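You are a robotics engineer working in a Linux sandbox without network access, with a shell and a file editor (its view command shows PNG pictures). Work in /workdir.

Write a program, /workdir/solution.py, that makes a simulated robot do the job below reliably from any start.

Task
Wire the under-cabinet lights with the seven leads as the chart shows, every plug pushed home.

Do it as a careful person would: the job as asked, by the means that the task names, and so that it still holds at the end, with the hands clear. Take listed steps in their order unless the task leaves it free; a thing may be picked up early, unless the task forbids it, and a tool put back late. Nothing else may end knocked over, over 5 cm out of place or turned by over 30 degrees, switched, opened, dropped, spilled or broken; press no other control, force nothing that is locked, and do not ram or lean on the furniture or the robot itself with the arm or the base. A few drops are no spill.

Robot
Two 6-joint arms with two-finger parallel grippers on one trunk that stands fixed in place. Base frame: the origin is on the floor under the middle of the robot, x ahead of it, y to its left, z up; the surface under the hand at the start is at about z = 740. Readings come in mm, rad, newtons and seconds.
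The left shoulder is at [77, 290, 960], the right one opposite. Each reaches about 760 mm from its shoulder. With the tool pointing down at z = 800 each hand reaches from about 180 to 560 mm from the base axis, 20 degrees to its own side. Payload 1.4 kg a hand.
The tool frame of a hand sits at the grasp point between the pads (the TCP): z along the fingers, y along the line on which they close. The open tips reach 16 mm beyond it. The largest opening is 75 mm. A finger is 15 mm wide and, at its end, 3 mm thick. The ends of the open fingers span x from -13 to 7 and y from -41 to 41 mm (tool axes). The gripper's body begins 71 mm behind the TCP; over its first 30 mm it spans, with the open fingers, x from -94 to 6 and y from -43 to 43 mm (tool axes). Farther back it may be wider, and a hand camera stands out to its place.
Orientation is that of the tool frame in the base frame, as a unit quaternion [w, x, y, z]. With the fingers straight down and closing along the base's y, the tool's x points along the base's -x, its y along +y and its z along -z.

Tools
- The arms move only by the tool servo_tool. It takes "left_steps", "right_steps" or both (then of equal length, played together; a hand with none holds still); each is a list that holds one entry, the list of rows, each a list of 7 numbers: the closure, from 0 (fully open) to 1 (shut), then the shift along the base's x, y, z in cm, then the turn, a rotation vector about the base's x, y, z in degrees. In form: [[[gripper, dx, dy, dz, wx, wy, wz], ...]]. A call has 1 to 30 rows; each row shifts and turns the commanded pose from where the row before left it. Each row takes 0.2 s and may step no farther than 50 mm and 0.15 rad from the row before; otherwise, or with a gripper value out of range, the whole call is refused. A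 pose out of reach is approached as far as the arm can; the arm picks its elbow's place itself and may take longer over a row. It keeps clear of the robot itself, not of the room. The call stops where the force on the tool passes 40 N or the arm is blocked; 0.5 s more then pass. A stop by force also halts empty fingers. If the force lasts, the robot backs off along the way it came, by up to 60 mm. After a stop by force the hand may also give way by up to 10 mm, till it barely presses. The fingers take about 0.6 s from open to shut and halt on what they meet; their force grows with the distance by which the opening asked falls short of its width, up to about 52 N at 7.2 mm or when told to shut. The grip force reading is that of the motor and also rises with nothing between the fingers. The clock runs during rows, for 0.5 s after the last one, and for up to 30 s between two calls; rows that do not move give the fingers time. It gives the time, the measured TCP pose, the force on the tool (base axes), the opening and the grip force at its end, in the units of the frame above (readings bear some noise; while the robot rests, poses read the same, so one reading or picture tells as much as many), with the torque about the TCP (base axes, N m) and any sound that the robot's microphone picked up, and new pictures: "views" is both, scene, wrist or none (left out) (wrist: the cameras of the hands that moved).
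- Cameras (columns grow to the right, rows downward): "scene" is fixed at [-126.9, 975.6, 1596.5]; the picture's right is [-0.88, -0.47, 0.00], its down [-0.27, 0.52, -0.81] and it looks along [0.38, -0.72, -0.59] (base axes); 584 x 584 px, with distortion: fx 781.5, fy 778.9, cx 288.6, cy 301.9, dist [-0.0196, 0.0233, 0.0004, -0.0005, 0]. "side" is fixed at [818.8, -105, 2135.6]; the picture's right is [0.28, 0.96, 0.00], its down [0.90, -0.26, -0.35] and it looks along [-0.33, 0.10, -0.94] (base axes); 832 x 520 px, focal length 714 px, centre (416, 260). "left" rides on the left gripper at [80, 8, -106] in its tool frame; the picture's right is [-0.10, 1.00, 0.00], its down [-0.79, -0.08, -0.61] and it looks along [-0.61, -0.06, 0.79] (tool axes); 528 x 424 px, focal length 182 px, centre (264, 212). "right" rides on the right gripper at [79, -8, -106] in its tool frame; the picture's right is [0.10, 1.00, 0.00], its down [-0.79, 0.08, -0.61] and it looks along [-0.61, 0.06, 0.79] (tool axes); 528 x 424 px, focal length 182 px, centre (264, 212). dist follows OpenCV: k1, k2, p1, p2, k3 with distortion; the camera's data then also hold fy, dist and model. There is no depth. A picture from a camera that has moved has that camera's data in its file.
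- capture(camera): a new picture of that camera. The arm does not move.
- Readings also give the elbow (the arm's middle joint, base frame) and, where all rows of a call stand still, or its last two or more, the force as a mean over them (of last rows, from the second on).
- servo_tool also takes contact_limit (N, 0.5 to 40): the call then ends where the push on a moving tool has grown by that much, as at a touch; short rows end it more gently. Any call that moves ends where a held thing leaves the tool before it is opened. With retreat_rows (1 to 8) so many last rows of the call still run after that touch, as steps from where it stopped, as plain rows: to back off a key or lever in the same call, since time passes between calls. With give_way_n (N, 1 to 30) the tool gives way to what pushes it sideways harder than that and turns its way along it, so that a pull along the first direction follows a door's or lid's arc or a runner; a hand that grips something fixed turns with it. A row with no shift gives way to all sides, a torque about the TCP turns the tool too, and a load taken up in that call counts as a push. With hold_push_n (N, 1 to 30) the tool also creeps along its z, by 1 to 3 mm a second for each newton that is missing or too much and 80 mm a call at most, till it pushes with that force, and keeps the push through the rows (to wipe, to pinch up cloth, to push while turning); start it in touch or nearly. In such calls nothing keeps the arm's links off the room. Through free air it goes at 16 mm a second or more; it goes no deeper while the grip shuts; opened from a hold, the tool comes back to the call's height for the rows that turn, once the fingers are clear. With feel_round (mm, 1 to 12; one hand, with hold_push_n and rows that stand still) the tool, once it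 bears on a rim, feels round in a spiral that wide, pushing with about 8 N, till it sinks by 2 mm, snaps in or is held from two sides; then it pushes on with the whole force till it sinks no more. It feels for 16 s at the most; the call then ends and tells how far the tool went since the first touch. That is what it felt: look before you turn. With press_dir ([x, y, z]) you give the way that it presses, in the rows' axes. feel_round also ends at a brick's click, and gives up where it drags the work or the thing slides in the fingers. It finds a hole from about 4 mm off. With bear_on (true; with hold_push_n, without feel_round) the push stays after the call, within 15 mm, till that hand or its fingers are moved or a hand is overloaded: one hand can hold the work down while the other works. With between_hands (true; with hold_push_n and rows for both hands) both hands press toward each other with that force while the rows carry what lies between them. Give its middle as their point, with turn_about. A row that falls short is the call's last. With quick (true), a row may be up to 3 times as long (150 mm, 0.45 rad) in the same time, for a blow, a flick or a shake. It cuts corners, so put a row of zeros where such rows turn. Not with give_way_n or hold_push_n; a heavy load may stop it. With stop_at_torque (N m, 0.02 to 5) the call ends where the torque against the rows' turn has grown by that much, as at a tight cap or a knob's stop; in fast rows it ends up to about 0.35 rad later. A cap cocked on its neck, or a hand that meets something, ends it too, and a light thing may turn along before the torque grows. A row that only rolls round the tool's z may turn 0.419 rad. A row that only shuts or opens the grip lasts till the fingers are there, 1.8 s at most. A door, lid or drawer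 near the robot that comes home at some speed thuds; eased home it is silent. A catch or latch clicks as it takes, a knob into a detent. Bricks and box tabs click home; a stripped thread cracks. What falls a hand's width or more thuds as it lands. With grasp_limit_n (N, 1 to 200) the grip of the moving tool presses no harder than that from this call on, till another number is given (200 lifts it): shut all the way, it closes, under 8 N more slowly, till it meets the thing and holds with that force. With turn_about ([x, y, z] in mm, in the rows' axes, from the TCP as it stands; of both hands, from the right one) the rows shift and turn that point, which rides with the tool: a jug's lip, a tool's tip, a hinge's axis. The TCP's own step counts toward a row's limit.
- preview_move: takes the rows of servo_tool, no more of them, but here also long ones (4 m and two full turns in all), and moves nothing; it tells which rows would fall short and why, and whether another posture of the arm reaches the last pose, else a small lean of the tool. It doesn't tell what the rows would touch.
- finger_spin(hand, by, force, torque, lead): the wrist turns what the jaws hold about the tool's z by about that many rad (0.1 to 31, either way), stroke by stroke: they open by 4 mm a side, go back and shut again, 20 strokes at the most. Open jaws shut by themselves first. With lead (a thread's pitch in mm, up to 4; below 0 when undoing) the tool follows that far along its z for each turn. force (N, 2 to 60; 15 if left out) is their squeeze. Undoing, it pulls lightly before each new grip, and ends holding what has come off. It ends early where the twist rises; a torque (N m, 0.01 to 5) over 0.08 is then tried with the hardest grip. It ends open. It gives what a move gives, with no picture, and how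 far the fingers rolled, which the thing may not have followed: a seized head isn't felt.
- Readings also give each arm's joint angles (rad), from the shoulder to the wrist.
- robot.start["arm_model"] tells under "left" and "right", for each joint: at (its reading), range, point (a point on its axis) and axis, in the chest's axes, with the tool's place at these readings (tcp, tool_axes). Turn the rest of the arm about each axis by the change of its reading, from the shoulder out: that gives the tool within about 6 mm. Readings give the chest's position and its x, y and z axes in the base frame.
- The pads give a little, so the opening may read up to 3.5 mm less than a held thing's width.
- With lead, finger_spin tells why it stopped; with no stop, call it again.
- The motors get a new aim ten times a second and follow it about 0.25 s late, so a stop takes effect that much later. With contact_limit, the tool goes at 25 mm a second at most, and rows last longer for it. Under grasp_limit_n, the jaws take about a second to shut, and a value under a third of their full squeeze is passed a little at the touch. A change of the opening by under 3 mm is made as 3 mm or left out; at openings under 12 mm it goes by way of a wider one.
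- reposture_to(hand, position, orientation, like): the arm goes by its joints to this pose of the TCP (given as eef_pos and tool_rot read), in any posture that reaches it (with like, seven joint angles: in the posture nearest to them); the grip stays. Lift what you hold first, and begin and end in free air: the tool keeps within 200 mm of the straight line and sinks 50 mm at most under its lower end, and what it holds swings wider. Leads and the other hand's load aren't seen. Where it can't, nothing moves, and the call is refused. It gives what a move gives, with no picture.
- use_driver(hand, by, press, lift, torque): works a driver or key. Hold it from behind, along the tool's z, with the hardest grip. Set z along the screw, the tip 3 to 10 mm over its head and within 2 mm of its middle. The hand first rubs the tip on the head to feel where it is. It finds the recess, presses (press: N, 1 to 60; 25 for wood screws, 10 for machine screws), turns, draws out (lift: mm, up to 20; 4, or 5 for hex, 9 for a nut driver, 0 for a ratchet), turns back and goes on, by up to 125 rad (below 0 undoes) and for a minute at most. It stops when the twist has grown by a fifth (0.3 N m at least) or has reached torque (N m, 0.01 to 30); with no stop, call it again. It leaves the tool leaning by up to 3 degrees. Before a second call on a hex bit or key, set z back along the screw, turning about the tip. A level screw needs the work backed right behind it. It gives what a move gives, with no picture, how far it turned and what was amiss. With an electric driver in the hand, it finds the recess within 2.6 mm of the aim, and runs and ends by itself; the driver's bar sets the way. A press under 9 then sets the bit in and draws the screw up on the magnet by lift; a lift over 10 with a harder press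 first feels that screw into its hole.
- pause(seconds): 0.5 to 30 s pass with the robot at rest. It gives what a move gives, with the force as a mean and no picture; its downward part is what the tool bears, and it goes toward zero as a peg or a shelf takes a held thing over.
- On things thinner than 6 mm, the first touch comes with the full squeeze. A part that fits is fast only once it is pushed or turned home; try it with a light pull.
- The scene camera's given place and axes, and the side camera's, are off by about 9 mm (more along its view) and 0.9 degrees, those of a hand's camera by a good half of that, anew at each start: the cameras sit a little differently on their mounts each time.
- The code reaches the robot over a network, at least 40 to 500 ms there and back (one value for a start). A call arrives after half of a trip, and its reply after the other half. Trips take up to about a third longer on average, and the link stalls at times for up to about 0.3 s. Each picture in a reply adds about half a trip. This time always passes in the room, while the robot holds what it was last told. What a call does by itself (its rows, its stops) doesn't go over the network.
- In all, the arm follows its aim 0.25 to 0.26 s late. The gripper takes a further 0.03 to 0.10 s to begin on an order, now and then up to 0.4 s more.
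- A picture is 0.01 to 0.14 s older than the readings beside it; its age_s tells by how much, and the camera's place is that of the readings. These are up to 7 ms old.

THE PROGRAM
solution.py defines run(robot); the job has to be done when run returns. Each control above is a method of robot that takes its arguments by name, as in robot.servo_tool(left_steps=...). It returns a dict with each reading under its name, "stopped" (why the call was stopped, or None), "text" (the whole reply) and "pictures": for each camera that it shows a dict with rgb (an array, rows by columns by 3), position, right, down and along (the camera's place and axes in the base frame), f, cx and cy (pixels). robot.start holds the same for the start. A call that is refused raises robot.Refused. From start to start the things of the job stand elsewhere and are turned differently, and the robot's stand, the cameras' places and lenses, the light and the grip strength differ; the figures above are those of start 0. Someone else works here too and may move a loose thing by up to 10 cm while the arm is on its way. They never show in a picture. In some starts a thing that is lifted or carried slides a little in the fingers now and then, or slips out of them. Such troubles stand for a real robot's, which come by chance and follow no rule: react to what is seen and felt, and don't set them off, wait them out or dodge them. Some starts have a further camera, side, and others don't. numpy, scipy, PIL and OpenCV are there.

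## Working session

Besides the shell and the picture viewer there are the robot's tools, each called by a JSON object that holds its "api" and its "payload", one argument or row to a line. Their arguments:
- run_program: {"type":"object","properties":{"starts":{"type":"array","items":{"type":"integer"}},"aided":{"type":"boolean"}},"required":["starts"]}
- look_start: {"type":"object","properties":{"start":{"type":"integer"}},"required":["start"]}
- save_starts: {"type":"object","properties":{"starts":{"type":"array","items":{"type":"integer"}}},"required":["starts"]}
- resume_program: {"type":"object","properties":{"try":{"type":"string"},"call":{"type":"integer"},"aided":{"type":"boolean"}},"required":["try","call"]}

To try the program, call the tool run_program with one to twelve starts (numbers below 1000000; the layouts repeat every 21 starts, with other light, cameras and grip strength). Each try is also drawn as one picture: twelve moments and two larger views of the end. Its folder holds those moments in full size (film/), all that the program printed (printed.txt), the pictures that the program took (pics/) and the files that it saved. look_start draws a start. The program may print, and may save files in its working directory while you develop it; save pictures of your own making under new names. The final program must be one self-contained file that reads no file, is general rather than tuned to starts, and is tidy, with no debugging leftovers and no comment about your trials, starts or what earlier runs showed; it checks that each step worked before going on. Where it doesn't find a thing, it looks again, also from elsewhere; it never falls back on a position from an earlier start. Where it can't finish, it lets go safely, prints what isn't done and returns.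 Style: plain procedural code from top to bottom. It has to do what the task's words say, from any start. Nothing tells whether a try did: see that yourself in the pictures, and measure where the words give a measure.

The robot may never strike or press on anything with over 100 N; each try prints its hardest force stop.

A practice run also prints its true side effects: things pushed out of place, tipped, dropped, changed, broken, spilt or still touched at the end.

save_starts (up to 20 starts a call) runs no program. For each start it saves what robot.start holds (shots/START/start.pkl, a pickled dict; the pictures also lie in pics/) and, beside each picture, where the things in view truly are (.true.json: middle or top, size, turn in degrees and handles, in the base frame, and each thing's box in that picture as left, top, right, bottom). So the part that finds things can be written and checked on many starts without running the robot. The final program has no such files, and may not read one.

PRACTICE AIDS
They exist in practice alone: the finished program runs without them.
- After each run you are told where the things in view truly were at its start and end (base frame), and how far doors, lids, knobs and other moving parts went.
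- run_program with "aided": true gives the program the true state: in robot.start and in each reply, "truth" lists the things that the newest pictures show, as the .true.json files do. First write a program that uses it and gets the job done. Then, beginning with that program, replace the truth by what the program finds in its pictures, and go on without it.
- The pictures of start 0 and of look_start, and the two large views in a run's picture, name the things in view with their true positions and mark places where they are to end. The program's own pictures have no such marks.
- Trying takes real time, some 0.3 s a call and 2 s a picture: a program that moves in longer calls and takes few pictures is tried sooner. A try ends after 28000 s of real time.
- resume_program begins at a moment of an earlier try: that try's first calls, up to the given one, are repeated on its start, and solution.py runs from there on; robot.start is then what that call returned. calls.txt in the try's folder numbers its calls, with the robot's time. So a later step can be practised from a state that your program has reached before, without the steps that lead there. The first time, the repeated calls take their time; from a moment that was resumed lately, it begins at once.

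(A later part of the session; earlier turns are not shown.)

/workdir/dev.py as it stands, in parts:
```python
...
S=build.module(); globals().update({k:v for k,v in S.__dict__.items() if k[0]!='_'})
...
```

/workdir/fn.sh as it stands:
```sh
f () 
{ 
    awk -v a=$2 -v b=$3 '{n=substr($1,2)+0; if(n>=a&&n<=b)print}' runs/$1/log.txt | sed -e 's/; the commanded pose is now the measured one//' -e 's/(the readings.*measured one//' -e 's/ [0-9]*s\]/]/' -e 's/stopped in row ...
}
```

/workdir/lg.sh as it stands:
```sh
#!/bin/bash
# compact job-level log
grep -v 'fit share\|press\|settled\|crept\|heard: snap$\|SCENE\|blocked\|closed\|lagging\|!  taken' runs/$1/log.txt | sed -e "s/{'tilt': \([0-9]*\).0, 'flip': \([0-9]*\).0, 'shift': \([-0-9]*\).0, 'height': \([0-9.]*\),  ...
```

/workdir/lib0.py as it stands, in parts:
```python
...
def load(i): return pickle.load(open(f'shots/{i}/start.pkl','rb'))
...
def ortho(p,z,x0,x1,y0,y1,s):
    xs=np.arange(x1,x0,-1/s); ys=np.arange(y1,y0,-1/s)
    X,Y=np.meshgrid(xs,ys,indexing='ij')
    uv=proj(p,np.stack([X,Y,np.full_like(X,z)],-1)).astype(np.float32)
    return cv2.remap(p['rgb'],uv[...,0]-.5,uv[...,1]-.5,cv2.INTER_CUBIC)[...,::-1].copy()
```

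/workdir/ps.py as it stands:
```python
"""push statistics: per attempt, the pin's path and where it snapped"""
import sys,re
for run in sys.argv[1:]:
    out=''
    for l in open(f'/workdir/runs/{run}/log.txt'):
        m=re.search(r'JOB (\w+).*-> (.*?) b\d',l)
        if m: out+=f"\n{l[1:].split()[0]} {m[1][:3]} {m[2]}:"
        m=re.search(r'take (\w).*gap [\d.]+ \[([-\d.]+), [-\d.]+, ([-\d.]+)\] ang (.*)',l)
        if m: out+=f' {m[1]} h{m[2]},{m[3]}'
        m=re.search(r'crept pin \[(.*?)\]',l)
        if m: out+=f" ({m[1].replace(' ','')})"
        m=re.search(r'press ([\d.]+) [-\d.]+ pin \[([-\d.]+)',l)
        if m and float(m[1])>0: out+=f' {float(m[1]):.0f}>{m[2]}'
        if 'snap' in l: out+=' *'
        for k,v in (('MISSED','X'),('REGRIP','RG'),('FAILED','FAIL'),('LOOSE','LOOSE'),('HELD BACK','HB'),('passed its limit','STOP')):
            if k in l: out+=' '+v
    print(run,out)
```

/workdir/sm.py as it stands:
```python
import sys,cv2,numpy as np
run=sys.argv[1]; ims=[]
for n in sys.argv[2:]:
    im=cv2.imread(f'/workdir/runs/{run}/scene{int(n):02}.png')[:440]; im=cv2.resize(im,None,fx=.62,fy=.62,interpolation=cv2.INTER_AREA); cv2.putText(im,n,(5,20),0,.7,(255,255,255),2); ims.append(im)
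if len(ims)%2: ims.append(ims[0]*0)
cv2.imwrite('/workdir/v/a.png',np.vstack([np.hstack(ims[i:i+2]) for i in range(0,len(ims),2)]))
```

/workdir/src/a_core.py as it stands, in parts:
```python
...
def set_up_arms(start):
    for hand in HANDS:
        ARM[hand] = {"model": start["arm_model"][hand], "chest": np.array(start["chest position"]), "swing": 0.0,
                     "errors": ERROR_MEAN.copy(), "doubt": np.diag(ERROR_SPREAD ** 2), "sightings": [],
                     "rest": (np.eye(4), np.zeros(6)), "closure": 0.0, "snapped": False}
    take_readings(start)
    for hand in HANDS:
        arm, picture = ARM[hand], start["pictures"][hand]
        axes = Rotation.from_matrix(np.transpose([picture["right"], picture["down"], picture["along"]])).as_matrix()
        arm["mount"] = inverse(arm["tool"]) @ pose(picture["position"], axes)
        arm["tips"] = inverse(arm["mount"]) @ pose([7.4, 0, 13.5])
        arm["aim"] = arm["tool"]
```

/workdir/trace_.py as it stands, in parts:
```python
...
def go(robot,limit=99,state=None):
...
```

View /workdir/start0/pics/000_side.png

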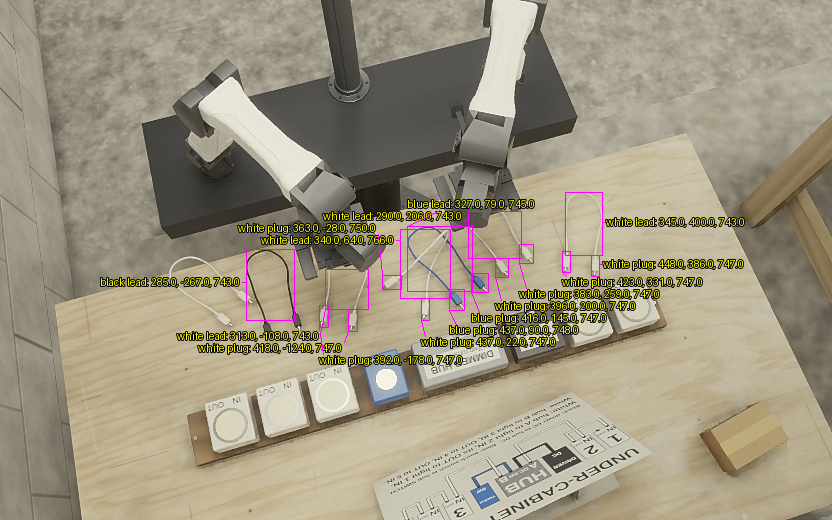

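```bash
cd /workdir && python sm.py 023_start22 1 5 8 12 14 18 && ./lg.sh 023_start21 && ./lg.sh 023_start23 && ./lg.sh 023_start25
```

```text
14 white (-62,331,7 -24d) -> 1 IN ; l ; OK 
39 white (-83,275,7 -34d) -> 2 OUT ; l ; OK 
65 white (-202,-379,7 37d) -> 4 OUT ; r ; OK 
95 white (-132,-456,7 -55d) -> 5 IN ; r ; OK 
121 white (-113,146,7 13d) -> hub A ; l ; OK 
151 white (-97,223,7 49d) -> 2 IN ; l ; OK 
179 white (-117,-234,7 -25d) -> 4 IN ; r ; OK 
203 white (-85,-187,6 40d) -> 3 OUT ; r ; OK 
230 white (-66,-25,7 -19d) -> hub B ; r ; REGRIP ; OK 
264 white (-114,-129,8 -97d) -> 3 IN ; l t35 f0 s-2 h3.0 g27 r4.0 ; lay [-110.0, -211.0 0d] 
282 white (-111,-168,8 -75d) -> 3 IN ; l t35 f0 s-2 h3.0 g27 r4.0 ; lay [-110.0, -211.0 0d] 
300 white (-105,-170,9 -67d) -> 3 IN ; r ; MISSED ; MISSED ; MISSED ; REGRIP ; OK 
359 blue (-62,10,6 63d) -> touch switch ; r ; REGRIP ; OK 
394 blue (-117,20,6 59d) -> hub SWITCH ; l ; REGRIP ; OK 
432 black (-123,-287,7 3d) -> hub DC lift ; r t35 f0 s-5 h3.0 g21 r1.6 ; land [-140.0, 65.0 45d] ; OK ; noway black (-108,82,6 94d) -> driver DC ; noway black (-108,82,6 94d) -> driver DC 
482 draw_out hub DC True 
489 black (-137,65,6 80d) -> driver DC ; l t20 f0 s-2 h3.0 g27 r4.0 ; lay [-85.0, 145.5 0d] 
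508 black (-84,142,8 29d) -> driver DC ; l ; REGRIP ; OK 
; doubtful view right (25, 173) ; doubtful view right (37, 154) ; doubtful view right (33, 121) ; doubtful view right (28, 111) 
20 white (-86,-418,7 7d) -> 4 OUT ; doubtful view right (17, 76) ; r ; doubtful view right (23, 89) ; MISSED ; doubtful view right (32, 106) ; MISSED ; doubtful view right (27, 104) ; doubtful view right (18, 86) ; MISSED ; doubtful view right (34, 106) ; doubtful view right (20, 79) ; MISSED ; doubtful view right (28, 82) ; MISSED ; doubtful view right (34, 107) ; doubtful view right (26, 86) ; MISSED ; plug_in 4 OUT FAILED ; lay [-110.0, -377.6 0d] 
106 white (-110,-380,7 5d) -> 4 OUT ; r ; OK 
130 white (-82,-467,7 -30d) -> 5 IN ; r ; MISSED ; REGRIP ; OK 
172 white (-68,300,7 -3d) -> 2 OUT ; l ; OK 
197 white (-62,355,7 27d) -> 1 IN ; l ; OK 
224 white (-50,146,7 15d) -> hub A ; r ; OK 
252 white (-62,202,7 29d) -> 2 IN ; l ; OK 
280 white (-74,-111,7 -15d) -> 3 IN ; r ; OK 
306 white (-56,-58,7 18d) -> hub B ; r ; REGRIP ; OK 
344 white (-129,-134,7 -30d) -> 4 IN lift ; r t35 f0 s-5 h3.0 g21 r2.4 ; land [-165.0, -222.8 45d] ; OK 
370 white (-163,-214,7 59d) -> 3 OUT ; r ; OK 
397 blue (-103,33,6 -4d) -> touch switch lift ; r ; land [-115.0, -27.0 45d] ; REGRIP ; OK 
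437 blue (-103,-40,6 36d) -> hub SWITCH ; r ; OK ; noway black (-137,-274,6 6d) -> driver DC lift ; noway black (-129,-334,7 4d) -> driver DC lift ; noway black (-129,-334,7 4d) -> hub DC lift ; noway black (-137,-274,6 6d) -> hub DC lift ; noway black (-137,-275,6 7d) -> driver DC lift ; noway black (-130,-334,7 5d) -> driver DC lift ; noway black (-130,-334,7 5d) -> hub DC lift ; noway black (-137,-275,6 7d) -> hub DC lift 
479 draw_out (-137,-275,6 7d) True ; noway black (-146,-270,7 17d) -> driver DC lift ; noway black (-93,-347,6 4d) -> driver DC lift ; noway black (-93,-347,6 4d) -> hub DC lift ; noway black (-146,-270,7 17d) -> hub DC lift ; noway black (-146,-270,6 17d) -> driver DC lift ; noway black (-93,-347,6 4d) -> driver DC lift ; noway black (-93,-347,6 4d) -> hub DC lift ; noway black (-146,-270,6 17d) -> hub DC lift 
505 draw_out (-146,-270,6 17d) True ; noway black (-133,-258,7 19d) -> driver DC lift ; noway black (-77,-355,7 3d) -> driver DC lift ; noway black (-77,-355,7 3d) -> hub DC lift ; noway black (-133,-258,7 19d) -> hub DC lift ; noway black (-132,-258,7 19d) -> driver DC lift ; noway black (-77,-354,6 1d) -> driver DC lift ; noway black (-77,-354,6 1d) -> hub DC lift ; noway black (-132,-258,7 19d) -> hub DC lift 
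534 draw_out (-132,-258,7 19d) True ; noway black (-152,-271,7 23d) -> driver DC lift ; noway black (-84,-354,6 6d) -> driver DC lift ; noway black (-84,-354,6 6d) -> hub DC lift ; noway black (-152,-271,7 23d) -> hub DC lift ; noway black (-152,-271,8 21d) -> driver DC lift ; noway black (-84,-354,6 6d) -> driver DC lift ; noway black (-84,-354,6 6d) -> hub DC lift ; noway black (-152,-271,8 21d) -> hub DC lift 
558 draw_out (-152,-271,8 21d) True 
567 black (-130,-232,8 31d) -> driver DC lift ; r t40 f0 s-5 h3.0 g21 r3.8 ; land [-115.0, 32.1 -45d] ; REGRIP ; REGRIP ; OK 
627 black (-99,55,6 -34d) -> hub DC ; r t35 f0 s-5 h3.0 g21 r4.0 ; OK 

12 white (-112,-378,7 2d) -> 4 OUT ; r ; REGRIP ; OK 
47 white (-99,-445,7 -38d) -> 5 IN ; r ; OK 
71 white (-156,288,8 -6d) -> 2 OUT ; l t35 f0 s-5 h6.5 g27 r3.2 ; OK 
95 white (-138,346,8 45d) -> 1 IN ; l ; OK 
119 white (-166,-127,7 13d) -> 3 OUT ; r t35 f0 s-5 h6.5 g27 r2.5 ; OK 
144 white (-147,-184,8 69d) -> 4 IN ; r ; REGRIP ; OK 
179 white (-61,172,7 -27d) -> hub A lift ; l ; land [-115.0, 135.0 45d] ; OK 
207 white (-136,145,8 47d) -> 2 IN ; l ; OK 
234 white (-64,-107,7 5d) -> 3 IN ; r ; OK 
261 white (-68,-55,7 49d) -> hub B ; r ; OK 
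287 blue (-138,81,7 14d) -> hub SWITCH ; r ; OK 
311 blue (-84,30,7 81d) -> touch switch ; r ; OK 
335 black (-51,-291,6 34d) -> hub DC lift ; r t35 f0 s-5 h3.0 g27 r3.2 ; land [-165.0, 65.0 45d] ; LIFT FAILED ; lay [-51.5, -291.3, 6.5] ypr [34.1, -1.1, -1.6] ; noway black (-60,-298,8 25d) -> hub DC lift ; noway black (-106,-266,8 16d) -> hub DC lift ; noway black (-106,-266,8 16d) -> driver DC lift ; noway black (-60,-298,8 25d) -> driver DC lift ; noway black (-59,-298,9 26d) -> hub DC lift ; noway black (-106,-266,7 18d) -> hub DC lift ; noway black (-106,-266,7 18d) -> driver DC lift ; noway black (-59,-298,9 26d) -> driver DC lift 
371 draw_out (-59,-298,9 26d) True 
378 black (-112,-315,8 97d) -> hub DC lift ; r t35 f0 s-3 h6.5 g21 r3.5 gap 20.9 FAILED ; noway black (-115,-327,10 29d) -> hub DC lift ; noway black (-110,-305,8 13d) -> hub DC lift ; noway black (-110,-305,8 13d) -> driver DC lift ; noway black (-115,-327,10 29d) -> driver DC lift ; noway black (-115,-326,9 28d) -> hub DC lift ; noway black (-110,-305,8 13d) -> hub DC lift ; noway black (-110,-305,8 13d) -> driver DC lift ; noway black (-115,-326,9 28d) -> driver DC lift 
411 draw_out (-115,-326,9 28d) True ; noway black (-89,-341,8 8d) -> hub DC lift ; noway black (-89,-341,8 8d) -> hub DC lift ; noway black (-89,-341,8 8d) -> driver DC lift ; noway black (-89,-341,8 8d) -> driver DC lift ; noway black (-89,-341,7 8d) -> hub DC lift ; noway black (-89,-341,7 8d) -> driver DC lift ; noway black (-116,-329,9 41d) -> hub DC lift ; noway black (-116,-329,9 41d) -> driver DC lift 
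435 draw_out (-89,-341,7 8d) True 
442 black (-124,-327,8 -32d) -> hub DC lift ; r t35 f0 s-3 h3.0 g21 r0.2 ; land [-165.0, 65.0 45d] ; ! stopped in row 13 (right hand): the force on the tool passed its limit at 49 N (the readings are fro ; LIFT FAILED ; lay [-124.2, -327.4, 7.5] ypr [-32.4, -2.4, -0.2] ; noway black (-129,-336,8 -24d) -> hub DC lift ; noway black (-108,-286,8 32d) -> hub DC lift ; noway black (-108,-286,8 32d) -> driver DC lift ; noway black (-129,-336,8 -24d) -> driver DC lift ; noway black (-129,-336,8 -25d) -> hub DC lift ; noway black (-108,-287,8 36d) -> hub DC lift ; noway black (-108,-287,8 36d) -> driver DC lift ; noway black (-129,-336,8 -25d) -> driver DC lift 
477 draw_out (-129,-336,8 -25d) True ; noway black (-129,-337,7 -23d) -> hub DC lift ; noway black (-108,-287,9 34d) -> hub DC lift ; noway black (-108,-287,9 34d) -> driver DC lift ; noway black (-129,-337,7 -23d) -> driver DC lift ; noway black (-129,-336,8 -24d) -> hub DC lift ; noway black (-108,-287,9 33d) -> hub DC lift ; noway black (-108,-287,9 33d) -> driver DC lift ; noway black (-129,-336,8 -24d) -> driver DC lift 
494 draw_out (-129,-336,8 -24d) True ; noway black (-129,-336,8 -24d) -> hub DC lift ; noway black (-108,-287,8 31d) -> hub DC lift ; noway black (-108,-287,8 31d) -> driver DC lift ; noway black (-129,-336,8 -24d) -> driver DC lift 
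```

View /workdir/v/a.png

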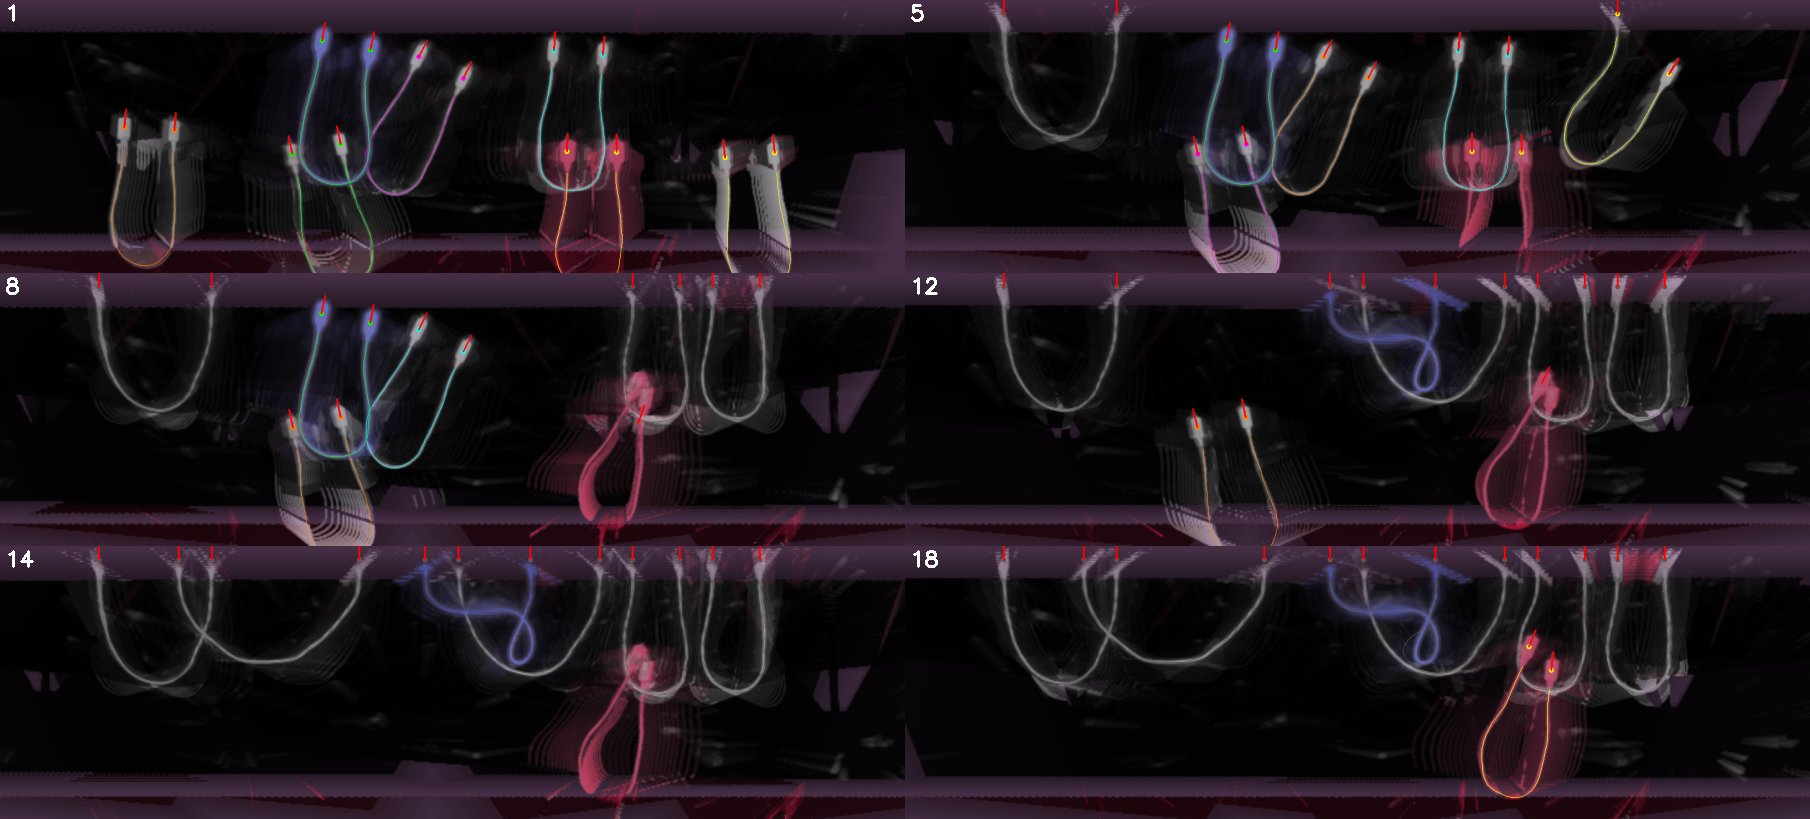

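```bash
cd /workdir && cat lib0.py | head -60; ls shots/0 shots/0/pics; python - <<'E'
import json,glob
for s in range(20):
    names={}
    for f in glob.glob(f'/workdir/shots/{s}/pics/*.true.json'):
        d=json.load(open(f)); d=d if isinstance(d,list) else d.get('things',d)
        for t in d:
            if 'plug' not in t['name'] and 'lead' not in t['name']: names[t['name']]=t.get('centre',t.get('top'))
    print(s,names)
E
```

```text
import pickle, json, numpy as np, cv2
def load(i): return pickle.load(open(f'shots/{i}/start.pkl','rb'))
def proj(p,P):
    P=np.asarray(P,float); d=P-p['position']
    x=d@p['right']; y=d@p['down']; z=d@p['along']
    u=x/z; v=y/z
    if 'dist' in p:
        k1,k2,p1,p2,k3=p['dist']; r2=u*u+v*v; g=1+k1*r2+k2*r2**2+k3*r2**3
        u,v=u*g+2*p1*u*v+p2*(r2+2*u*u), v*g+p1*(r2+2*v*v)+2*p2*u*v
    return np.stack([p['cx']+p['f']*u,p['cy']+p.get('fy',p['f'])*v],-1)
def ortho(p,z,x0,x1,y0,y1,s):
    xs=np.arange(x1,x0,-1/s); ys=np.arange(y1,y0,-1/s)
    X,Y=np.meshgrid(xs,ys,indexing='ij')
    uv=proj(p,np.stack([X,Y,np.full_like(X,z)],-1)).astype(np.float32)
    return cv2.remap(p['rgb'],uv[...,0]-.5,uv[...,1]-.5,cv2.INTER_CUBIC)[...,::-1].copy()
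shots/0:
pics
start.pkl

shots/0/pics:
000_left.json
000_left.png
000_left.true.json
000_right.json
000_right.png
000_right.true.json
000_scene.json
000_scene.png
000_scene.true.json
000_side.json
000_side.png
000_side.true.json
0 {}
1 {}
2 {}
3 {}
4 {}
5 {}
6 {}
7 {}
8 {}
9 {}
10 {}
11 {}
12 {}
13 {}
14 {}
15 {}
16 {}
17 {}
18 {}
19 {}
```

```bash
cd /workdir && cat > t19.py <<'E'
from lib0 import *
ims=[]
for s in range(20):
    st=load(s); p=st['pictures'].get('side') or st['pictures']['scene']
    im=ortho(p,740,130,760,-850,750,0.27); cv2.putText(im,str(s),(3,16),0,.55,(0,0,255),2); ims.append(im)
cv2.imwrite('v/a.png',np.vstack([np.hstack(ims[i:i+4]) for i in range(0,20,4)]))
E
python t19.py
```

```text
(no output)
```

View /workdir/v/a.png

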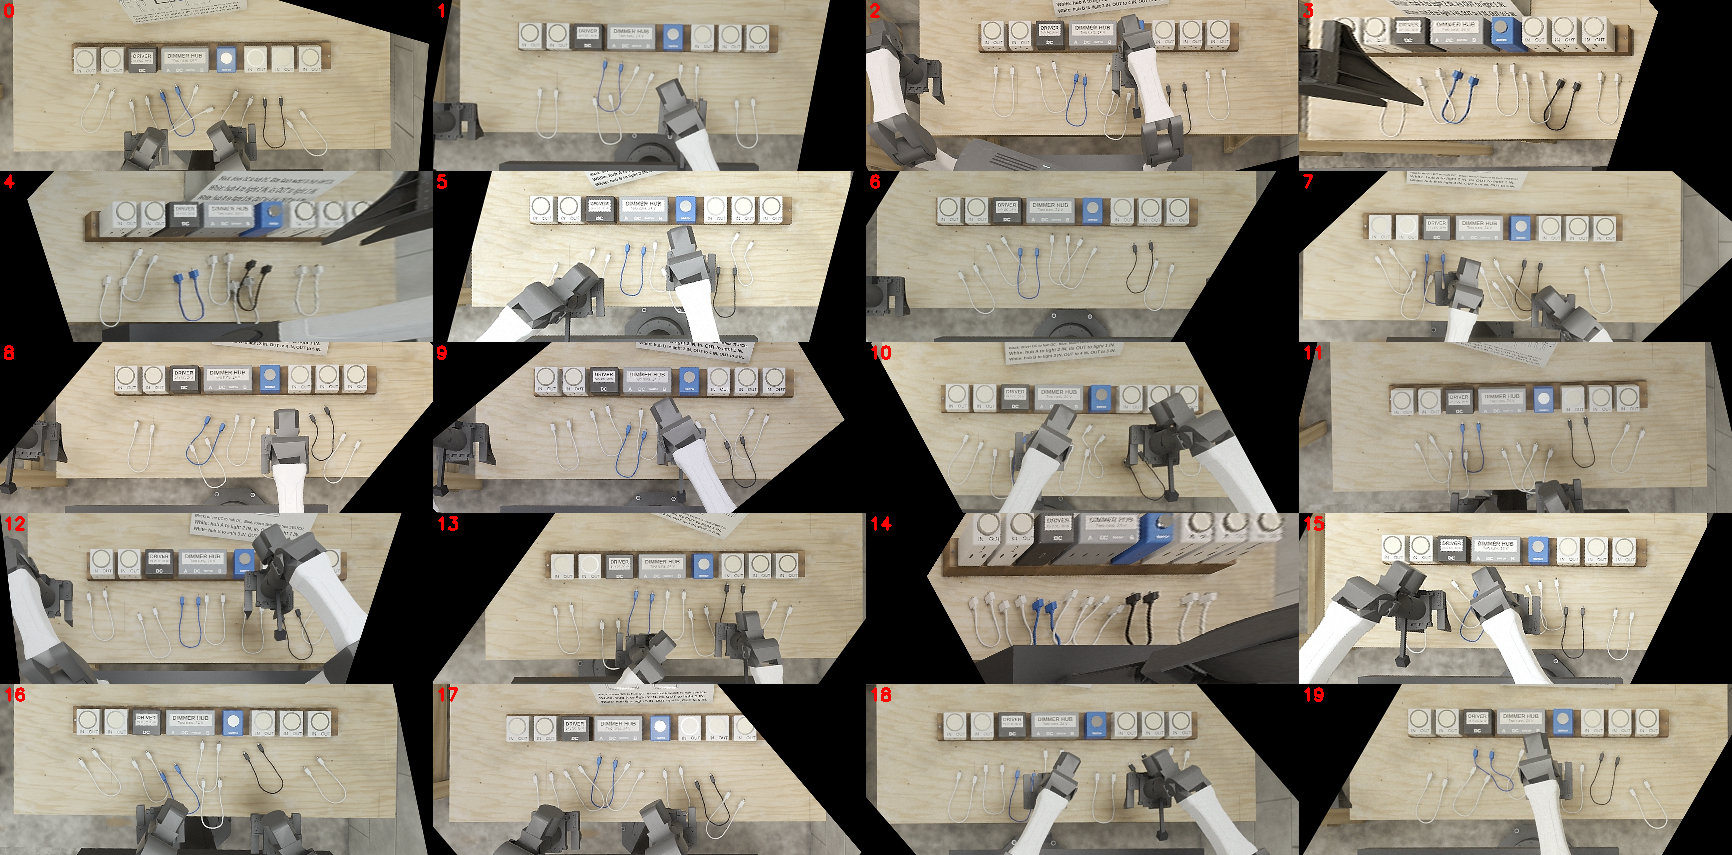

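```bash
cd /workdir
python ps.py 023_start21 023_start22 023_start25 | cut -c1-230
```

```text
023_start21 
14 whi 1 IN: l h-5.7,-0.3 (0.2,0.2,0.6) 12>1.9 16>5.2 * 20>7.3
39 whi 2 OUT: l h-6.2,-0.9 (1.0,0.2,0.4) 12>3.9 * 16>8.7
65 whi 4 OUT: r h-6.0,-0.4 (0.6,-0.2,1.8) 12>2.6 * 16>7.6
95 whi 5 IN: r h-6.7,-1.1 (0.7,-1.0,1.2) 12>2.7 * 16>7.2
121 whi hub A: l h-6.4,-1.0 (-0.1,-0.4,1.2) 12>1.5 * 16>7.5
151 whi 2 IN: l h-7.3,-0.3 (0.9,-1.0,0.3) 12>3.0 16>5.6 * 20>8.9
179 whi 4 IN: r h-6.1,-0.9 (0.6,0.7,0.7) 12>3.2 * 16>7.9
203 whi 3 OUT: r h-5.1,-0.5 (0.1,0.3,-0.1) 12>1.9 16>5.8 * 20>7.7
230 whi hub B: r h-5.9,-0.7 (0.3,-0.1,0.6) 12>0.7 16>4.3 20>4.2 RG 16>5.4 20>5.4 * 24>8.0
264 whi 3 IN: l h-4.1,-3.0
282 whi 3 IN: l h-4.4,-3.0
300 whi 3 IN: r h-5.9,-0.3 (3.1,0.2,0.7) 12>-11.9 X (2.6,1.2,0.4) 12>-9.5 X (0.0,-0.5,-3.9) 12>-10.6 X (3.9,1.0,0.4) 12>3.2 16>6.4 20>8.6 RG * 16>6.2
359 blu touch switch: r h-6.9,-0.8 (1.0,-0.2,0.5) 12>4.0 16>7.4 20>9.9 RG 16>8.0 * 20>10.1
394 blu hub SWITCH: l h-6.8,0.1 (2.8,-1.1,-0.4) 12>5.9 16>10.8 20>11.8 RG 16>10.2 * 20>12.9
432 bla hub DC: r h-6.5,-0.7 (-0.3,-0.3,1.2) 12>2.5 * 16>6.9
489 bla driver DC: l h-3.4,-2.9
508 bla driver DC: l h-5.4,-0.1 (1.8,-0.5,1.0) 12>3.4 16>5.1 20>6.2 RG 16>4.6 20>4.6 24>6.8 * 27>8.6
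023_start22 
12 whi 2 OUT: l h-6.3,-0.4 (0.4,1.0,0.2) 12>1.6 16>3.8 20>4.0 RG 16>4.2 20>4.8 24>4.8 * 27>7.2
50 whi 1 IN: l h-5.3,-0.7 (1.6,0.6,0.4) 12>2.7 * 16>8.2
75 whi 4 OUT: r h-7.1,-0.5 (-0.5,0.0,-0.1) 12>0.9 16>3.5 20>3.7 RG 16>5.4 20>5.0 24>6.4 * 27>8.8
112 whi 5 IN: r h-6.8,-0.5 (0.2,1.0,-4.1) 12>-10.1 X (0.3,-0.0,-5.8) 12>-8.2 X (-1.5,-0.2,-6.1) X (-1.0,2.8,-2.7) X (-0.3,-0.9,-5.1) X (1.6,-0.5,-2.6) 12>3.0 16>4.7 20>5.3 RG 16>6.6 20>6.9 24>7.1 27>6.6 FAIL
187 whi 5 IN: r h-7.0,-1.2 (-0.9,-0.8,-4.9) X (-1.5,0.2,-4.8) X (-0.7,-0.1,-3.8) X (-0.0,-0.4,-2.4) X (-0.7,-0.6,-2.0) X (-0.1,-0.3,-2.1) 12>2.9 * 16>7.8
247 whi 4 IN: r h-7.2,-0.7 (-0.6,-0.9,-3.4) X (0.5,-1.4,-0.3) 12>3.1 * 16>8.4
278 whi 3 OUT: r h-5.6,-1.0 (0.2,-1.2,0.1) 12>2.9 * 16>7.4
305 whi hub B: r h-7.6,-0.7 (-0.4,0.1,-2.3) X (-0.1,0.2,0.2) 12>2.4 * 16>8.0
339 whi 3 IN: r h-6.8,1.4 (-0.4,-0.4,0.8) 12>1.0 * 16>7.0
364 blu hub SWITCH: l h-5.9,-0.3 (2.1,0.6,0.3) 12>5.6 16>10.1 20>10.2 RG 16>10.8 20>11.0 24>13.2 * 27>14.5
401 blu touch switch: r h-6.2,-0.7 (2.1,-0.6,0.4) 12>5.2 * 16>12.6
427 whi 2 IN: l h-5.8,0.1 (-0.4,0.8,0.2) 12>2.8 * 16>7.6
453 whi hub A: l h-7.4,-0.5 (-0.6,0.3,1.2) 12>1.8 16>4.1 20>4.1 RG 16>6.0 20>6.1 * 24>10.2
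504 bla hub DC: FAIL
520 bla hub DC: FAIL
535 bla hub DC: r h-4.1,2.8 STOP FAIL
554 bla driver DC: r h-5.9,-0.4
574 bla driver DC: FAIL
588 bla driver DC: FAIL
602 bla driver DC: FAIL
616 bla driver DC: FAIL
023_start25 
12 whi 4 OUT: r h-5.7,-0.8 (0.7,-1.0,0.0) 12>0.4 16>4.4 20>4.9 RG 16>4.4 20>4.4 * 24>7.4
47 whi 5 IN: r h-5.5,0.4 (0.0,-0.7,0.5) 12>1.6 * 16>7.3
71 whi 2 OUT: l h-4.7,2.2 (1.0,-0.3,1.3) 12>3.4 * 16>8.2
95 whi 1 IN: l h-7.4,-0.9 (1.3,0.5,0.1) 12>3.6 * 16>11.2
119 whi 3 OUT: r h-3.7,1.7 (-1.1,-1.0,1.9) 12>1.4 * 16>6.8
144 whi 4 IN: r h-6.8,-0.8 (-0.6,0.3,0.9) 12>1.5 16>3.2 20>3.7 RG 16>5.8 20>5.8 * 24>9.9
179 whi hub A: l h-6.2,-1.1 (0.1,-0.6,1.9) 12>1.2 * 16>6.8
207 whi 2 IN: l h-7.1,-1.3 (0.6,-0.1,1.5) 12>2.1 16>4.2 * 20>7.5
234 whi 3 IN: r h-7.2,-1.1 (-0.4,0.3,1.0) 12>2.1 16>3.4 * 20>7.6
261 whi hub B: r h-6.2,-1.5 (-0.7,-0.1,1.0) 12>1.3 * 16>7.3
287 blu hub SWITCH: r h-6.1,-0.9 (1.5,-0.4,0.4) 12>4.3 * 16>12.1
311 blu touch switch: r h-5.9,-0.7 (1.2,-0.8,0.2) 12>4.8 * 16>10.9
335 bla hub DC: r h-4.4,-2.8 FAIL
378 bla hub DC: FAIL
442 bla hub DC: r h-2.9,-1.7 STOP FAIL
```

```bash
cd /workdir && cat > t20.py <<'E'
import re,sys,numpy as np
rows=[]
for run in sys.argv[1:]:
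    L=open(f'runs/{run}/log.txt').read().split('\n'); cur=None
    for l in L:
        m=re.search(r'JOB (\w+).*-> (.*?) b\d',l)
        if m: name=f'{run[-2:]} {m[1][:3]} {m[2]:12}'
        m=re.search(r'take (\w)',l)
        if m: hand=m[1]
        m=re.search(r'fit share ([\d.]+) moved (\[.*?\]).*ypr (\[.*?\]) ?(truth.*)?',l)
        if m: fit=(m[1],m[2],m[3],m[4])
        m=re.search(r'crept pin (\[.*?\]) ypr (\[.*?\])',l)
        if m: cur={'n':name+hand,'c':m[1],'fit':fit}
        m=re.search(r'press 16\S* \S+ pin (\[.*?\]) ypr (\[.*?\]) F (\[.*?\])',l)
        if m and cur and 'p' not in cur: cur['p']=m.groups()
        if 'snap' in l and cur: cur['snap']=True
        m=re.search(r'press ([\d.]+) ',l)
        if m and cur and cur.get('snap') and 'f' not in cur: cur['f']=float(m[1]); rows.append(cur)
        if 'REGRIP' in l and cur: cur['rg']=1
rows.sort(key=lambda r:r['f']+10*r.get('rg',0))
for r in rows: print(r['n'],r['f']+10*r.get('rg',0),*[s.replace(' ','') for s in r.get('p',())],r['fit'][0],r['fit'][2].replace(' ',''),(r['fit'][3] or '').split('(')[-1])
E
python t20.py 023_start21 023_start22 023_start25 023_start23
```

```text
23 bla hub DC      r 11.5 0.33 [-0.9,-21.2,-0.5] 
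21 whi 2 OUT       l 16.0 [8.7,1.4,0.6] [-0.0,-0.1,-0.1] [3.5,-0.4,-2.4] 0.64 [-0.4,-25.9,-0.3] 0.0, 65)
21 whi 4 OUT       r 16.0 [7.6,-1.5,2.0] [-0.1,0.6,-0.2] [-1.4,0.9,-1.8] 0.70 [-0.0,-23.6,0.1] 
21 whi 5 IN        r 16.0 [7.2,-1.3,1.6] [-0.2,0.3,-0.4] [1.0,-1.3,-0.5] 0.70 [-0.5,-26.2,-0.3] 
21 whi hub A       l 16.0 [7.5,-0.6,1.3] [-0.2,-0.4,-0.1] [-2.0,0.2,3.3] 0.73 [0.6,-23.5,0.1] 1.0, 65)
21 whi 4 IN        r 16.0 [7.9,0.9,1.0] [0.0,1.2,-0.2] [-1.1,-0.6,2.4] 0.73 [-0.0,-26.3,-0.3] 0.0, 65)
21 bla hub DC      r 16.0 [6.9,1.6,2.3] [-0.1,0.8,-0.5] [3.9,3.2,-2.0] 0.64 [-0.2,-23.0,-0.2] 
22 whi 1 IN        l 16.0 [8.2,1.2,0.9] [0.7,1.2,-0.6] [-2.2,0.0,0.9] 0.67 [0.9,-23.8,0.4] 1.0, 67)
22 whi 5 IN        r 16.0 [7.8,-0.3,-1.2] [0.4,1.0,0.5] [1.1,0.1,-1.1] 0.58 [1.0,-21.6,0.6] 
22 whi 4 IN        r 16.0 [8.4,1.1,-0.0] [0.6,0.9,-0.2] [-0.6,1.0,-0.2] 0.25 [0.8,-22.3,0.6] 1.0, 70)
22 whi 3 OUT       r 16.0 [7.4,1.6,0.6] [0.8,0.5,-0.4] [-2.3,-0.7,0.2] 0.45 [1.6,-23.4,0.9] 1.0, 68)
22 whi hub B       r 16.0 [8.0,1.8,0.6] [1.5,0.8,-0.9] [-2.1,-1.4,-0.1] 0.67 [1.3,-21.4,0.4] 1.0, 69)
22 whi 3 IN        r 16.0 [7.0,0.8,1.3] [1.0,0.4,-0.6] [-0.3,-0.6,-0.1] 0.27 [1.2,-23.4,0.5] 1.0, 67)
22 blu touch switchr 16.0 [12.6,1.3,1.1] [0.9,0.9,-0.8] [0.9,0.3,-0.6] 0.44 [1.4,-22.4,1.1] 2.0, 67)
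22 whi 2 IN        l 16.0 [7.6,3.4,0.5] [0.6,0.5,-0.4] [-4.5,0.3,2.2] 0.69 [0.8,-25.1,0.6] 1.0, 67)
25 whi 5 IN        r 16.0 [7.3,-0.8,0.5] [-0.0,0.1,0.0] [-2.1,0.6,-0.3] 0.70 [-0.7,-26.4,-0.4] 
25 whi 2 OUT       l 16.0 [8.2,-2.7,1.3] [-0.3,0.2,-0.1] [1.5,0.3,-1.5] 0.57 [0.1,-25.1,0.1] 0.0, 64)
25 whi 1 IN        l 16.0 [11.2,0.5,1.6] [-0.1,0.4,0.2] [2.0,-0.6,-0.5] 0.67 [-0.0,-23.6,-0.0] 1.0, 66)
25 whi 3 OUT       r 16.0 [6.8,-1.1,2.1] [0.1,-0.0,-0.1] [-1.4,0.4,3.7] 0.75 [0.1,-25.6,-0.1] 0.0, 64)
25 whi hub A       l 16.0 [6.8,-0.7,1.9] [-0.3,-0.2,0.3] [-1.1,-0.9,3.2] 0.62 [-0.1,-22.9,0.2] 0.0, 66)
25 whi hub B       r 16.0 [7.3,0.5,1.5] [0.1,0.3,0.1] [1.4,1.3,0.3] 0.62 [0.5,-23.2,-0.1] 1.0, 66)
25 blu hub SWITCH  r 16.0 [12.1,0.0,1.0] [-0.1,0.6,-0.1] [1.3,1.5,0.9] 0.33 [0.2,-24.7,-0.0] 1.0, 66)
25 blu touch switchr 16.0 [10.9,-0.3,0.8] [0.1,0.5,-0.1] [-0.2,1.5,-0.2] 0.44 [0.4,-24.5,0.3] 1.0, 66)
23 whi 4 OUT       r 16.0 [6.2,-0.5,2.9] [0.1,-0.0,0.3] [-1.7,1.2,0.6] 0.64 [0.1,-22.0,0.3] 
23 whi 2 OUT       l 16.0 [8.1,-1.1,1.2] [-0.1,0.4,0.1] [-0.2,-0.8,3.1] 0.70 [0.0,-24.5,0.4] 0.0, 66)
23 whi 2 IN        l 16.0 [7.9,-2.1,1.5] [-0.3,0.2,0.0] [1.5,-0.2,0.3] 0.70 [0.0,-25.1,0.1] 1.0, 65)
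23 whi 3 IN        r 16.0 [6.9,-1.2,1.7] [0.2,-0.2,-0.1] [2.1,-0.9,-0.4] 0.70 [-0.0,-25.5,-0.3] 0.0, 65)
23 whi 4 IN        r 16.0 [7.4,-0.1,1.9] [-0.6,0.2,0.3] [0.6,-0.3,-0.2] 0.67 [-0.7,-23.8,-0.2] -1.0, 66)
23 blu hub SWITCH  r 16.0 [13.4,-0.6,1.0] [-0.1,0.8,-0.8] [1.9,1.1,-0.6] 0.36 [-0.3,-23.1,-0.2] 0.0, 67)
21 whi 1 IN        l 20.0 [5.2,1.0,0.3] [-0.0,-0.3,0.1] [-3.2,-0.5,2.6] 0.64 [-0.2,-24.5,0.2] 0.0, 66)
21 whi 2 IN        l 20.0 [5.6,0.2,0.3] [-0.0,-0.2,-0.1] [-2.5,1.0,2.9] 0.67 [0.2,-25.0,0.0] 1.0, 66)
21 whi 3 OUT       r 20.0 [5.8,1.2,0.1] [-0.2,0.4,-0.1] [-1.1,-0.3,1.2] 0.75 [0.2,-25.9,-0.1] 0.0, 66)
25 whi 2 IN        l 20.0 [4.2,-1.6,2.0] [-0.1,-0.9,0.2] [-0.3,-0.2,2.6] 0.67 [-0.1,-25.1,0.0] 1.0, 65)
25 whi 3 IN        r 20.0 [3.4,1.3,1.3] [0.5,-0.1,-0.2] [-2.7,0.2,2.0] 0.38 [-0.1,-24.6,-0.1] 0.0, 65)
23 whi 1 IN        l 20.0 [5.5,0.7,0.3] [-0.1,-1.1,0.4] [-4.7,0.4,1.2] 0.67 [-0.2,-24.6,-0.0] 0.0, 65)
23 whi hub A       r 20.0 [3.6,-0.2,3.2] [0.6,-0.7,-0.6] [1.4,1.5,1.9] 0.44 [0.5,-23.3,-0.1] 0.0, 64)
23 whi 3 OUT       r 20.0 [5.0,-0.1,0.9] [-1.0,-0.5,0.0] [-4.9,0.7,1.7] 0.73 [-0.5,-23.6,-0.4] 0.0, 66)
21 whi 3 IN        r 26.0 [6.4,1.9,1.4] [-0.5,0.4,-0.1] [2.3,-0.5,-2.2] 0.79 [0.3,-25.1,-0.3] 180.0, 62)
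23 blu touch switchr 26.0 [8.9,-0.5,0.3] [-0.5,-0.6,-0.9] [-2.4,0.0,1.5] 0.56 [-0.7,-22.4,-0.8] -1.0, 68)
21 blu touch switchr 30.0 [7.4,0.6,0.8] [-0.2,0.1,-0.5] [1.9,0.2,-0.6] 0.44 [0.3,-24.4,0.2] 1.0, 65)
21 blu hub SWITCH  l 30.0 [10.8,-0.6,-0.3] [-0.1,-0.1,-0.1] [-1.4,1.4,0.0] 0.40 [0.5,-25.2,-0.1] 1.0, 65)
23 bla driver DC   r 30.0 [5.6,-0.6,-4.0] [-0.2,0.4,-2.5] [-6.6,-4.1,0.9] 0.56 [-0.5,-25.2,-0.2] 
21 whi hub B       r 34.0 [4.3,0.6,1.0] [-0.2,-0.1,-0.7] [-2.2,-1.0,1.6] 0.70 [-0.1,-23.2,0.1] 180.0, 67)
22 whi hub A       l 34.0 [4.1,-0.0,1.5] [-0.2,0.2,0.4] [-0.6,-1.8,2.1] 0.70 [0.7,-22.4,0.2] 1.0, 68)
25 whi 4 OUT       r 34.0 [4.4,-2.4,-0.2] [-0.2,-0.7,-0.1] [-3.8,0.1,1.1] 0.67 [0.2,-26.3,-0.2] 
25 whi 4 IN        r 34.0 [3.2,0.1,1.2] [-0.0,-0.8,-0.2] [-1.7,0.3,0.4] 0.62 [0.6,-24.5,0.1] -90.0, 66)
23 whi 5 IN        r 34.0 [2.6,-0.6,2.5] [-0.3,-0.6,0.3] [-3.6,2.2,0.5] 0.67 [0.4,-27.4,0.3] 
21 bla driver DC   l 37.0 [5.1,-0.5,1.3] [-0.3,-0.9,-0.3] [-1.7,-0.7,0.1] 0.36 [0.2,-25.3,-0.0] 
22 whi 2 OUT       l 37.0 [3.8,-0.2,0.7] [-0.2,-0.7,0.1] [1.3,-0.6,-1.5] 0.67 [-0.2,-24.4,-0.1] 0.0, 67)
22 whi 4 OUT       r 37.0 [3.5,-0.7,-0.0] [0.1,-1.3,0.7] [-2.4,1.7,1.9] 0.75 [0.1,-27.6,0.2] 
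22 blu hub SWITCH  l 37.0 [10.1,1.1,1.1] [-0.2,0.7,0.5] [2.2,-2.2,-0.5] 0.60 [1.0,-7.9,0.0] 1.0, 82)
23 whi hub B       r 37.0 [3.0,0.3,0.8] [0.8,-1.1,-0.6] [-4.8,-0.8,1.8] 0.70 [0.1,-25.4,-0.4] 0.0, 65)
```

```bash
cd /workdir && . ./fn.sh; f 023_start22 20 43 150; f 023_start22 86 100 150
```

```text
[20]     fit share 0.67 moved [0.2, 0.1, 0.2, -0.0, -0.4, -0.1] [-85.5, 240.2, 69.8] ypr [-0.2, -24.4, -0.1] truth [-83.6, 238.0, 69.0] (0.0, 67)
[25]     crept pin [0.4, 1.0, 0.2] ypr [0.4, -1.2, 0.3] F [-5.1, 0.7, 1.9] 
[26]     press 11.5 -2.5 pin [1.6, -1.3, -0.1] ypr [-0.3, -0.1, 0.2] F [0.4, 0.9, -0.2]
[27]     press 16.0 0.0 pin [3.8, -0.2, 0.7] ypr [-0.2, -0.7, 0.1] F [1.3, -0.6, -1.5]
[28]     press 20.0 0.0 pin [4.0, -1.4, 0.9] ypr [-0.1, -0.9, 0.3] F [1.1, -0.3, -0.9]
[29]   lagging [[-25.9, 2.0, -16.9]]
[29]     press -2 -4 pin [3.1, -0.8, -0.1] ypr [-0.2, -1.2, 0.2] F [1.9, -1.1, 3.7]
[30]     press 0 0 pin [4.0, -0.4, 0.5] ypr [-0.2, -1.0, 0.2] F [-2.6, -0.2, -0.4]
[34]     settled 2.3 [-0.9, -0.4, -2.1]
[35]   REGRIP
[36]     press 16.0 0.0 pin [4.2, -0.5, -0.7] ypr [-0.0, -0.4, -0.1] F [-0.3, 0.3, 0.0]
[37]     press 20.0 0.0 pin [4.8, -0.5, -0.6] ypr [-0.2, -0.3, 0.2] F [-1.5, -0.2, 2.2]
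[38]     press 24.0 0.0 pin [4.8, -1.5, -0.3] ypr [-0.0, -0.6, 0.2] F [0.3, -0.2, -0.2]
[39]   ! r 9 (left hand): the arm was blocked heard: snap
[39]     press 27.0 0.0 pin [7.2, -1.8, -0.4] ypr [-0.2, -1.1, -0.1] F [2.0, -0.6, -5.2]
[40]   lagging [[-30.6, 2.5, -15.1]]
[40]     press -2 -4 pin [6.8, -1.2, -0.8] ypr [-0.0, 0.7, -0.2] F [3.5, -0.8, 1.0]
[41]     press 0 0 pin [8.2, -0.0, 0.2] ypr [0.1, 1.0, -0.5] F [3.4, -0.5, 0.3]
[41]   plug_in 2 OUT ok
[87]     crept pin [-0.5, 0.0, -0.1] ypr [-0.1, -1.4, 0.1] F [-3.8, 0.1, 2.1] 
[88]     press 11.5 -2.5 pin [0.9, -1.4, -0.1] ypr [0.3, -0.1, 0.4] F [3.7, 0.7, -2.0]
[89]     press 16.0 0.0 pin [3.5, -0.7, -0.0] ypr [0.1, -1.3, 0.7] F [-2.4, 1.7, 1.9]
[90]     press 20.0 0.0 pin [3.7, -0.9, 0.3] ypr [0.1, -1.1, 0.8] F [-2.5, 0.7, 4.1]
[91]   lagging [[-24.1, 2.5, -16.9]]
[91]     press -2 -4 pin [2.4, -0.9, -0.9] ypr [-0.0, -1.2, 0.7] F [1.3, 0.8, 3.1]
[92]     press 0 0 pin [3.3, -1.1, -0.3] ypr [0.1, -1.0, 0.8] F [-4.7, 0.3, 2.1]
[96]     settled 3.0 [-0.9, 0.4, -2.8]
[97]   REGRIP
[98]     press 16.0 0.0 pin [5.4, 0.5, -1.6] ypr [0.2, -0.4, 0.6] F [0.2, 0.0, 2.7]
[99]     press 20.0 0.0 pin [5.0, -1.4, -2.2] ypr [0.0, -0.5, 0.5] F [-2.5, 0.8, 1.4]
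[100]     press 24.0 0.0 pin [6.4, -0.1, -1.5] ypr [0.2, -0.4, 0.4] F [-1.9, 0.8, 0.0]
```

```bash
cd /workdir && cat > solution.py <<'E'
import sys; sys.path.insert(0,'/workdir')
import trace_ as T
from trace_ import *
def run(robot):
    old=S.stays_in
    def stop(rob,hand,home):
        if not ARM[hand]['snapped']:
            n=T.ROB.n+T.OPT['base']; pickle.dump((ARM,hand,home,T.OPT['pin']),open(f'push{n}.pkl','wb')); print('plateau at',n,T.OPT['pin'][1:]); raise T.Stop
        return old(rob,hand,home)
    S.stays_in=stop
    T.go(robot,limit=5,state='/workdir/runs/023_start22/state5.pkl')
E
```

```text
(no output)
```

{"api": "resume_program", "payload": {
  "try": "023_start22",
  "call": 5,
  "aided": true
}}

```text
start 22: the program ran to its end; ended at 72 s after 23 calls; force stops 0; side effects: uc white0 lead b is still touched; picture: runs/025_start22/film.png
truly, at the start (base frame, mm): white lead middle [305.0, 324.0, 743.0]; white plug middle [407.0, 348.0, 747.0], turned -93.0 degrees; white plug middle [403.0, 288.0, 747.0], turned -93.0 degrees; white lead middle [282.0, 95.0, 743.0]; white plug middle [375.0, 146.0, 747.0], turned -78.0 degrees; white plug middle [387.0, 87.0, 747.0], turned -78.0 degrees; blue lead middle [405.0, 94.0, 745.0]; blue plug middle [515.0, 110.0, 747.0], turned -101.0 degrees; blue plug middle [504.0, 50.0, 747.0], turned -101.0 degrees; white lead middle [391.0, 9.0, 743.0]; white plug middle [494.0, -8.0, 747.0], turned -116.0 degrees; white plug middle [468.0, -62.0, 747.0], turned -116.0 degrees; white lead middle [397.0, -192.0, 743.0]; white plug middle [500.0, -171.0, 747.0], turned -95.0 degrees; white plug middle [495.0, -230.0, 747.0], turned -95.0 degrees; black lead middle [275.0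, -215.0, 742.0]
truly, at the end (base frame, mm): white lead middle [412.0, 238.0, 753.0]; white plug middle [421.0, 349.0, 747.0], turned -32.0 degrees; white plug middle [542.0, 243.0, 782.0], turned -90.0 degrees; white lead middle [282.0, 95.0, 743.0]; white plug middle [375.0, 146.0, 747.0], turned -78.0 degrees; white plug middle [387.0, 87.0, 747.0], turned -78.0 degrees; blue lead middle [405.0, 94.0, 745.0]; blue plug middle [515.0, 110.0, 747.0], turned -101.0 degrees; blue plug middle [504.0, 50.0, 747.0], turned -101.0 degrees; white lead middle [391.0, 9.0, 743.0]; white plug middle [494.0, -8.0, 747.0], turned -116.0 degrees; white plug middle [468.0, -62.0, 747.0], turned -116.0 degrees; white lead middle [397.0, -192.0, 743.0]; white plug middle [500.0, -171.0, 747.0], turned -95.0 degrees; white plug middle [495.0, -230.0, 747.0], turned -95.0 degrees; black lead middle [275.0, -215.0, 742.0]
plateau at 28 ('white', '2 OUT')
taken 0 scenes 1 real 59
```

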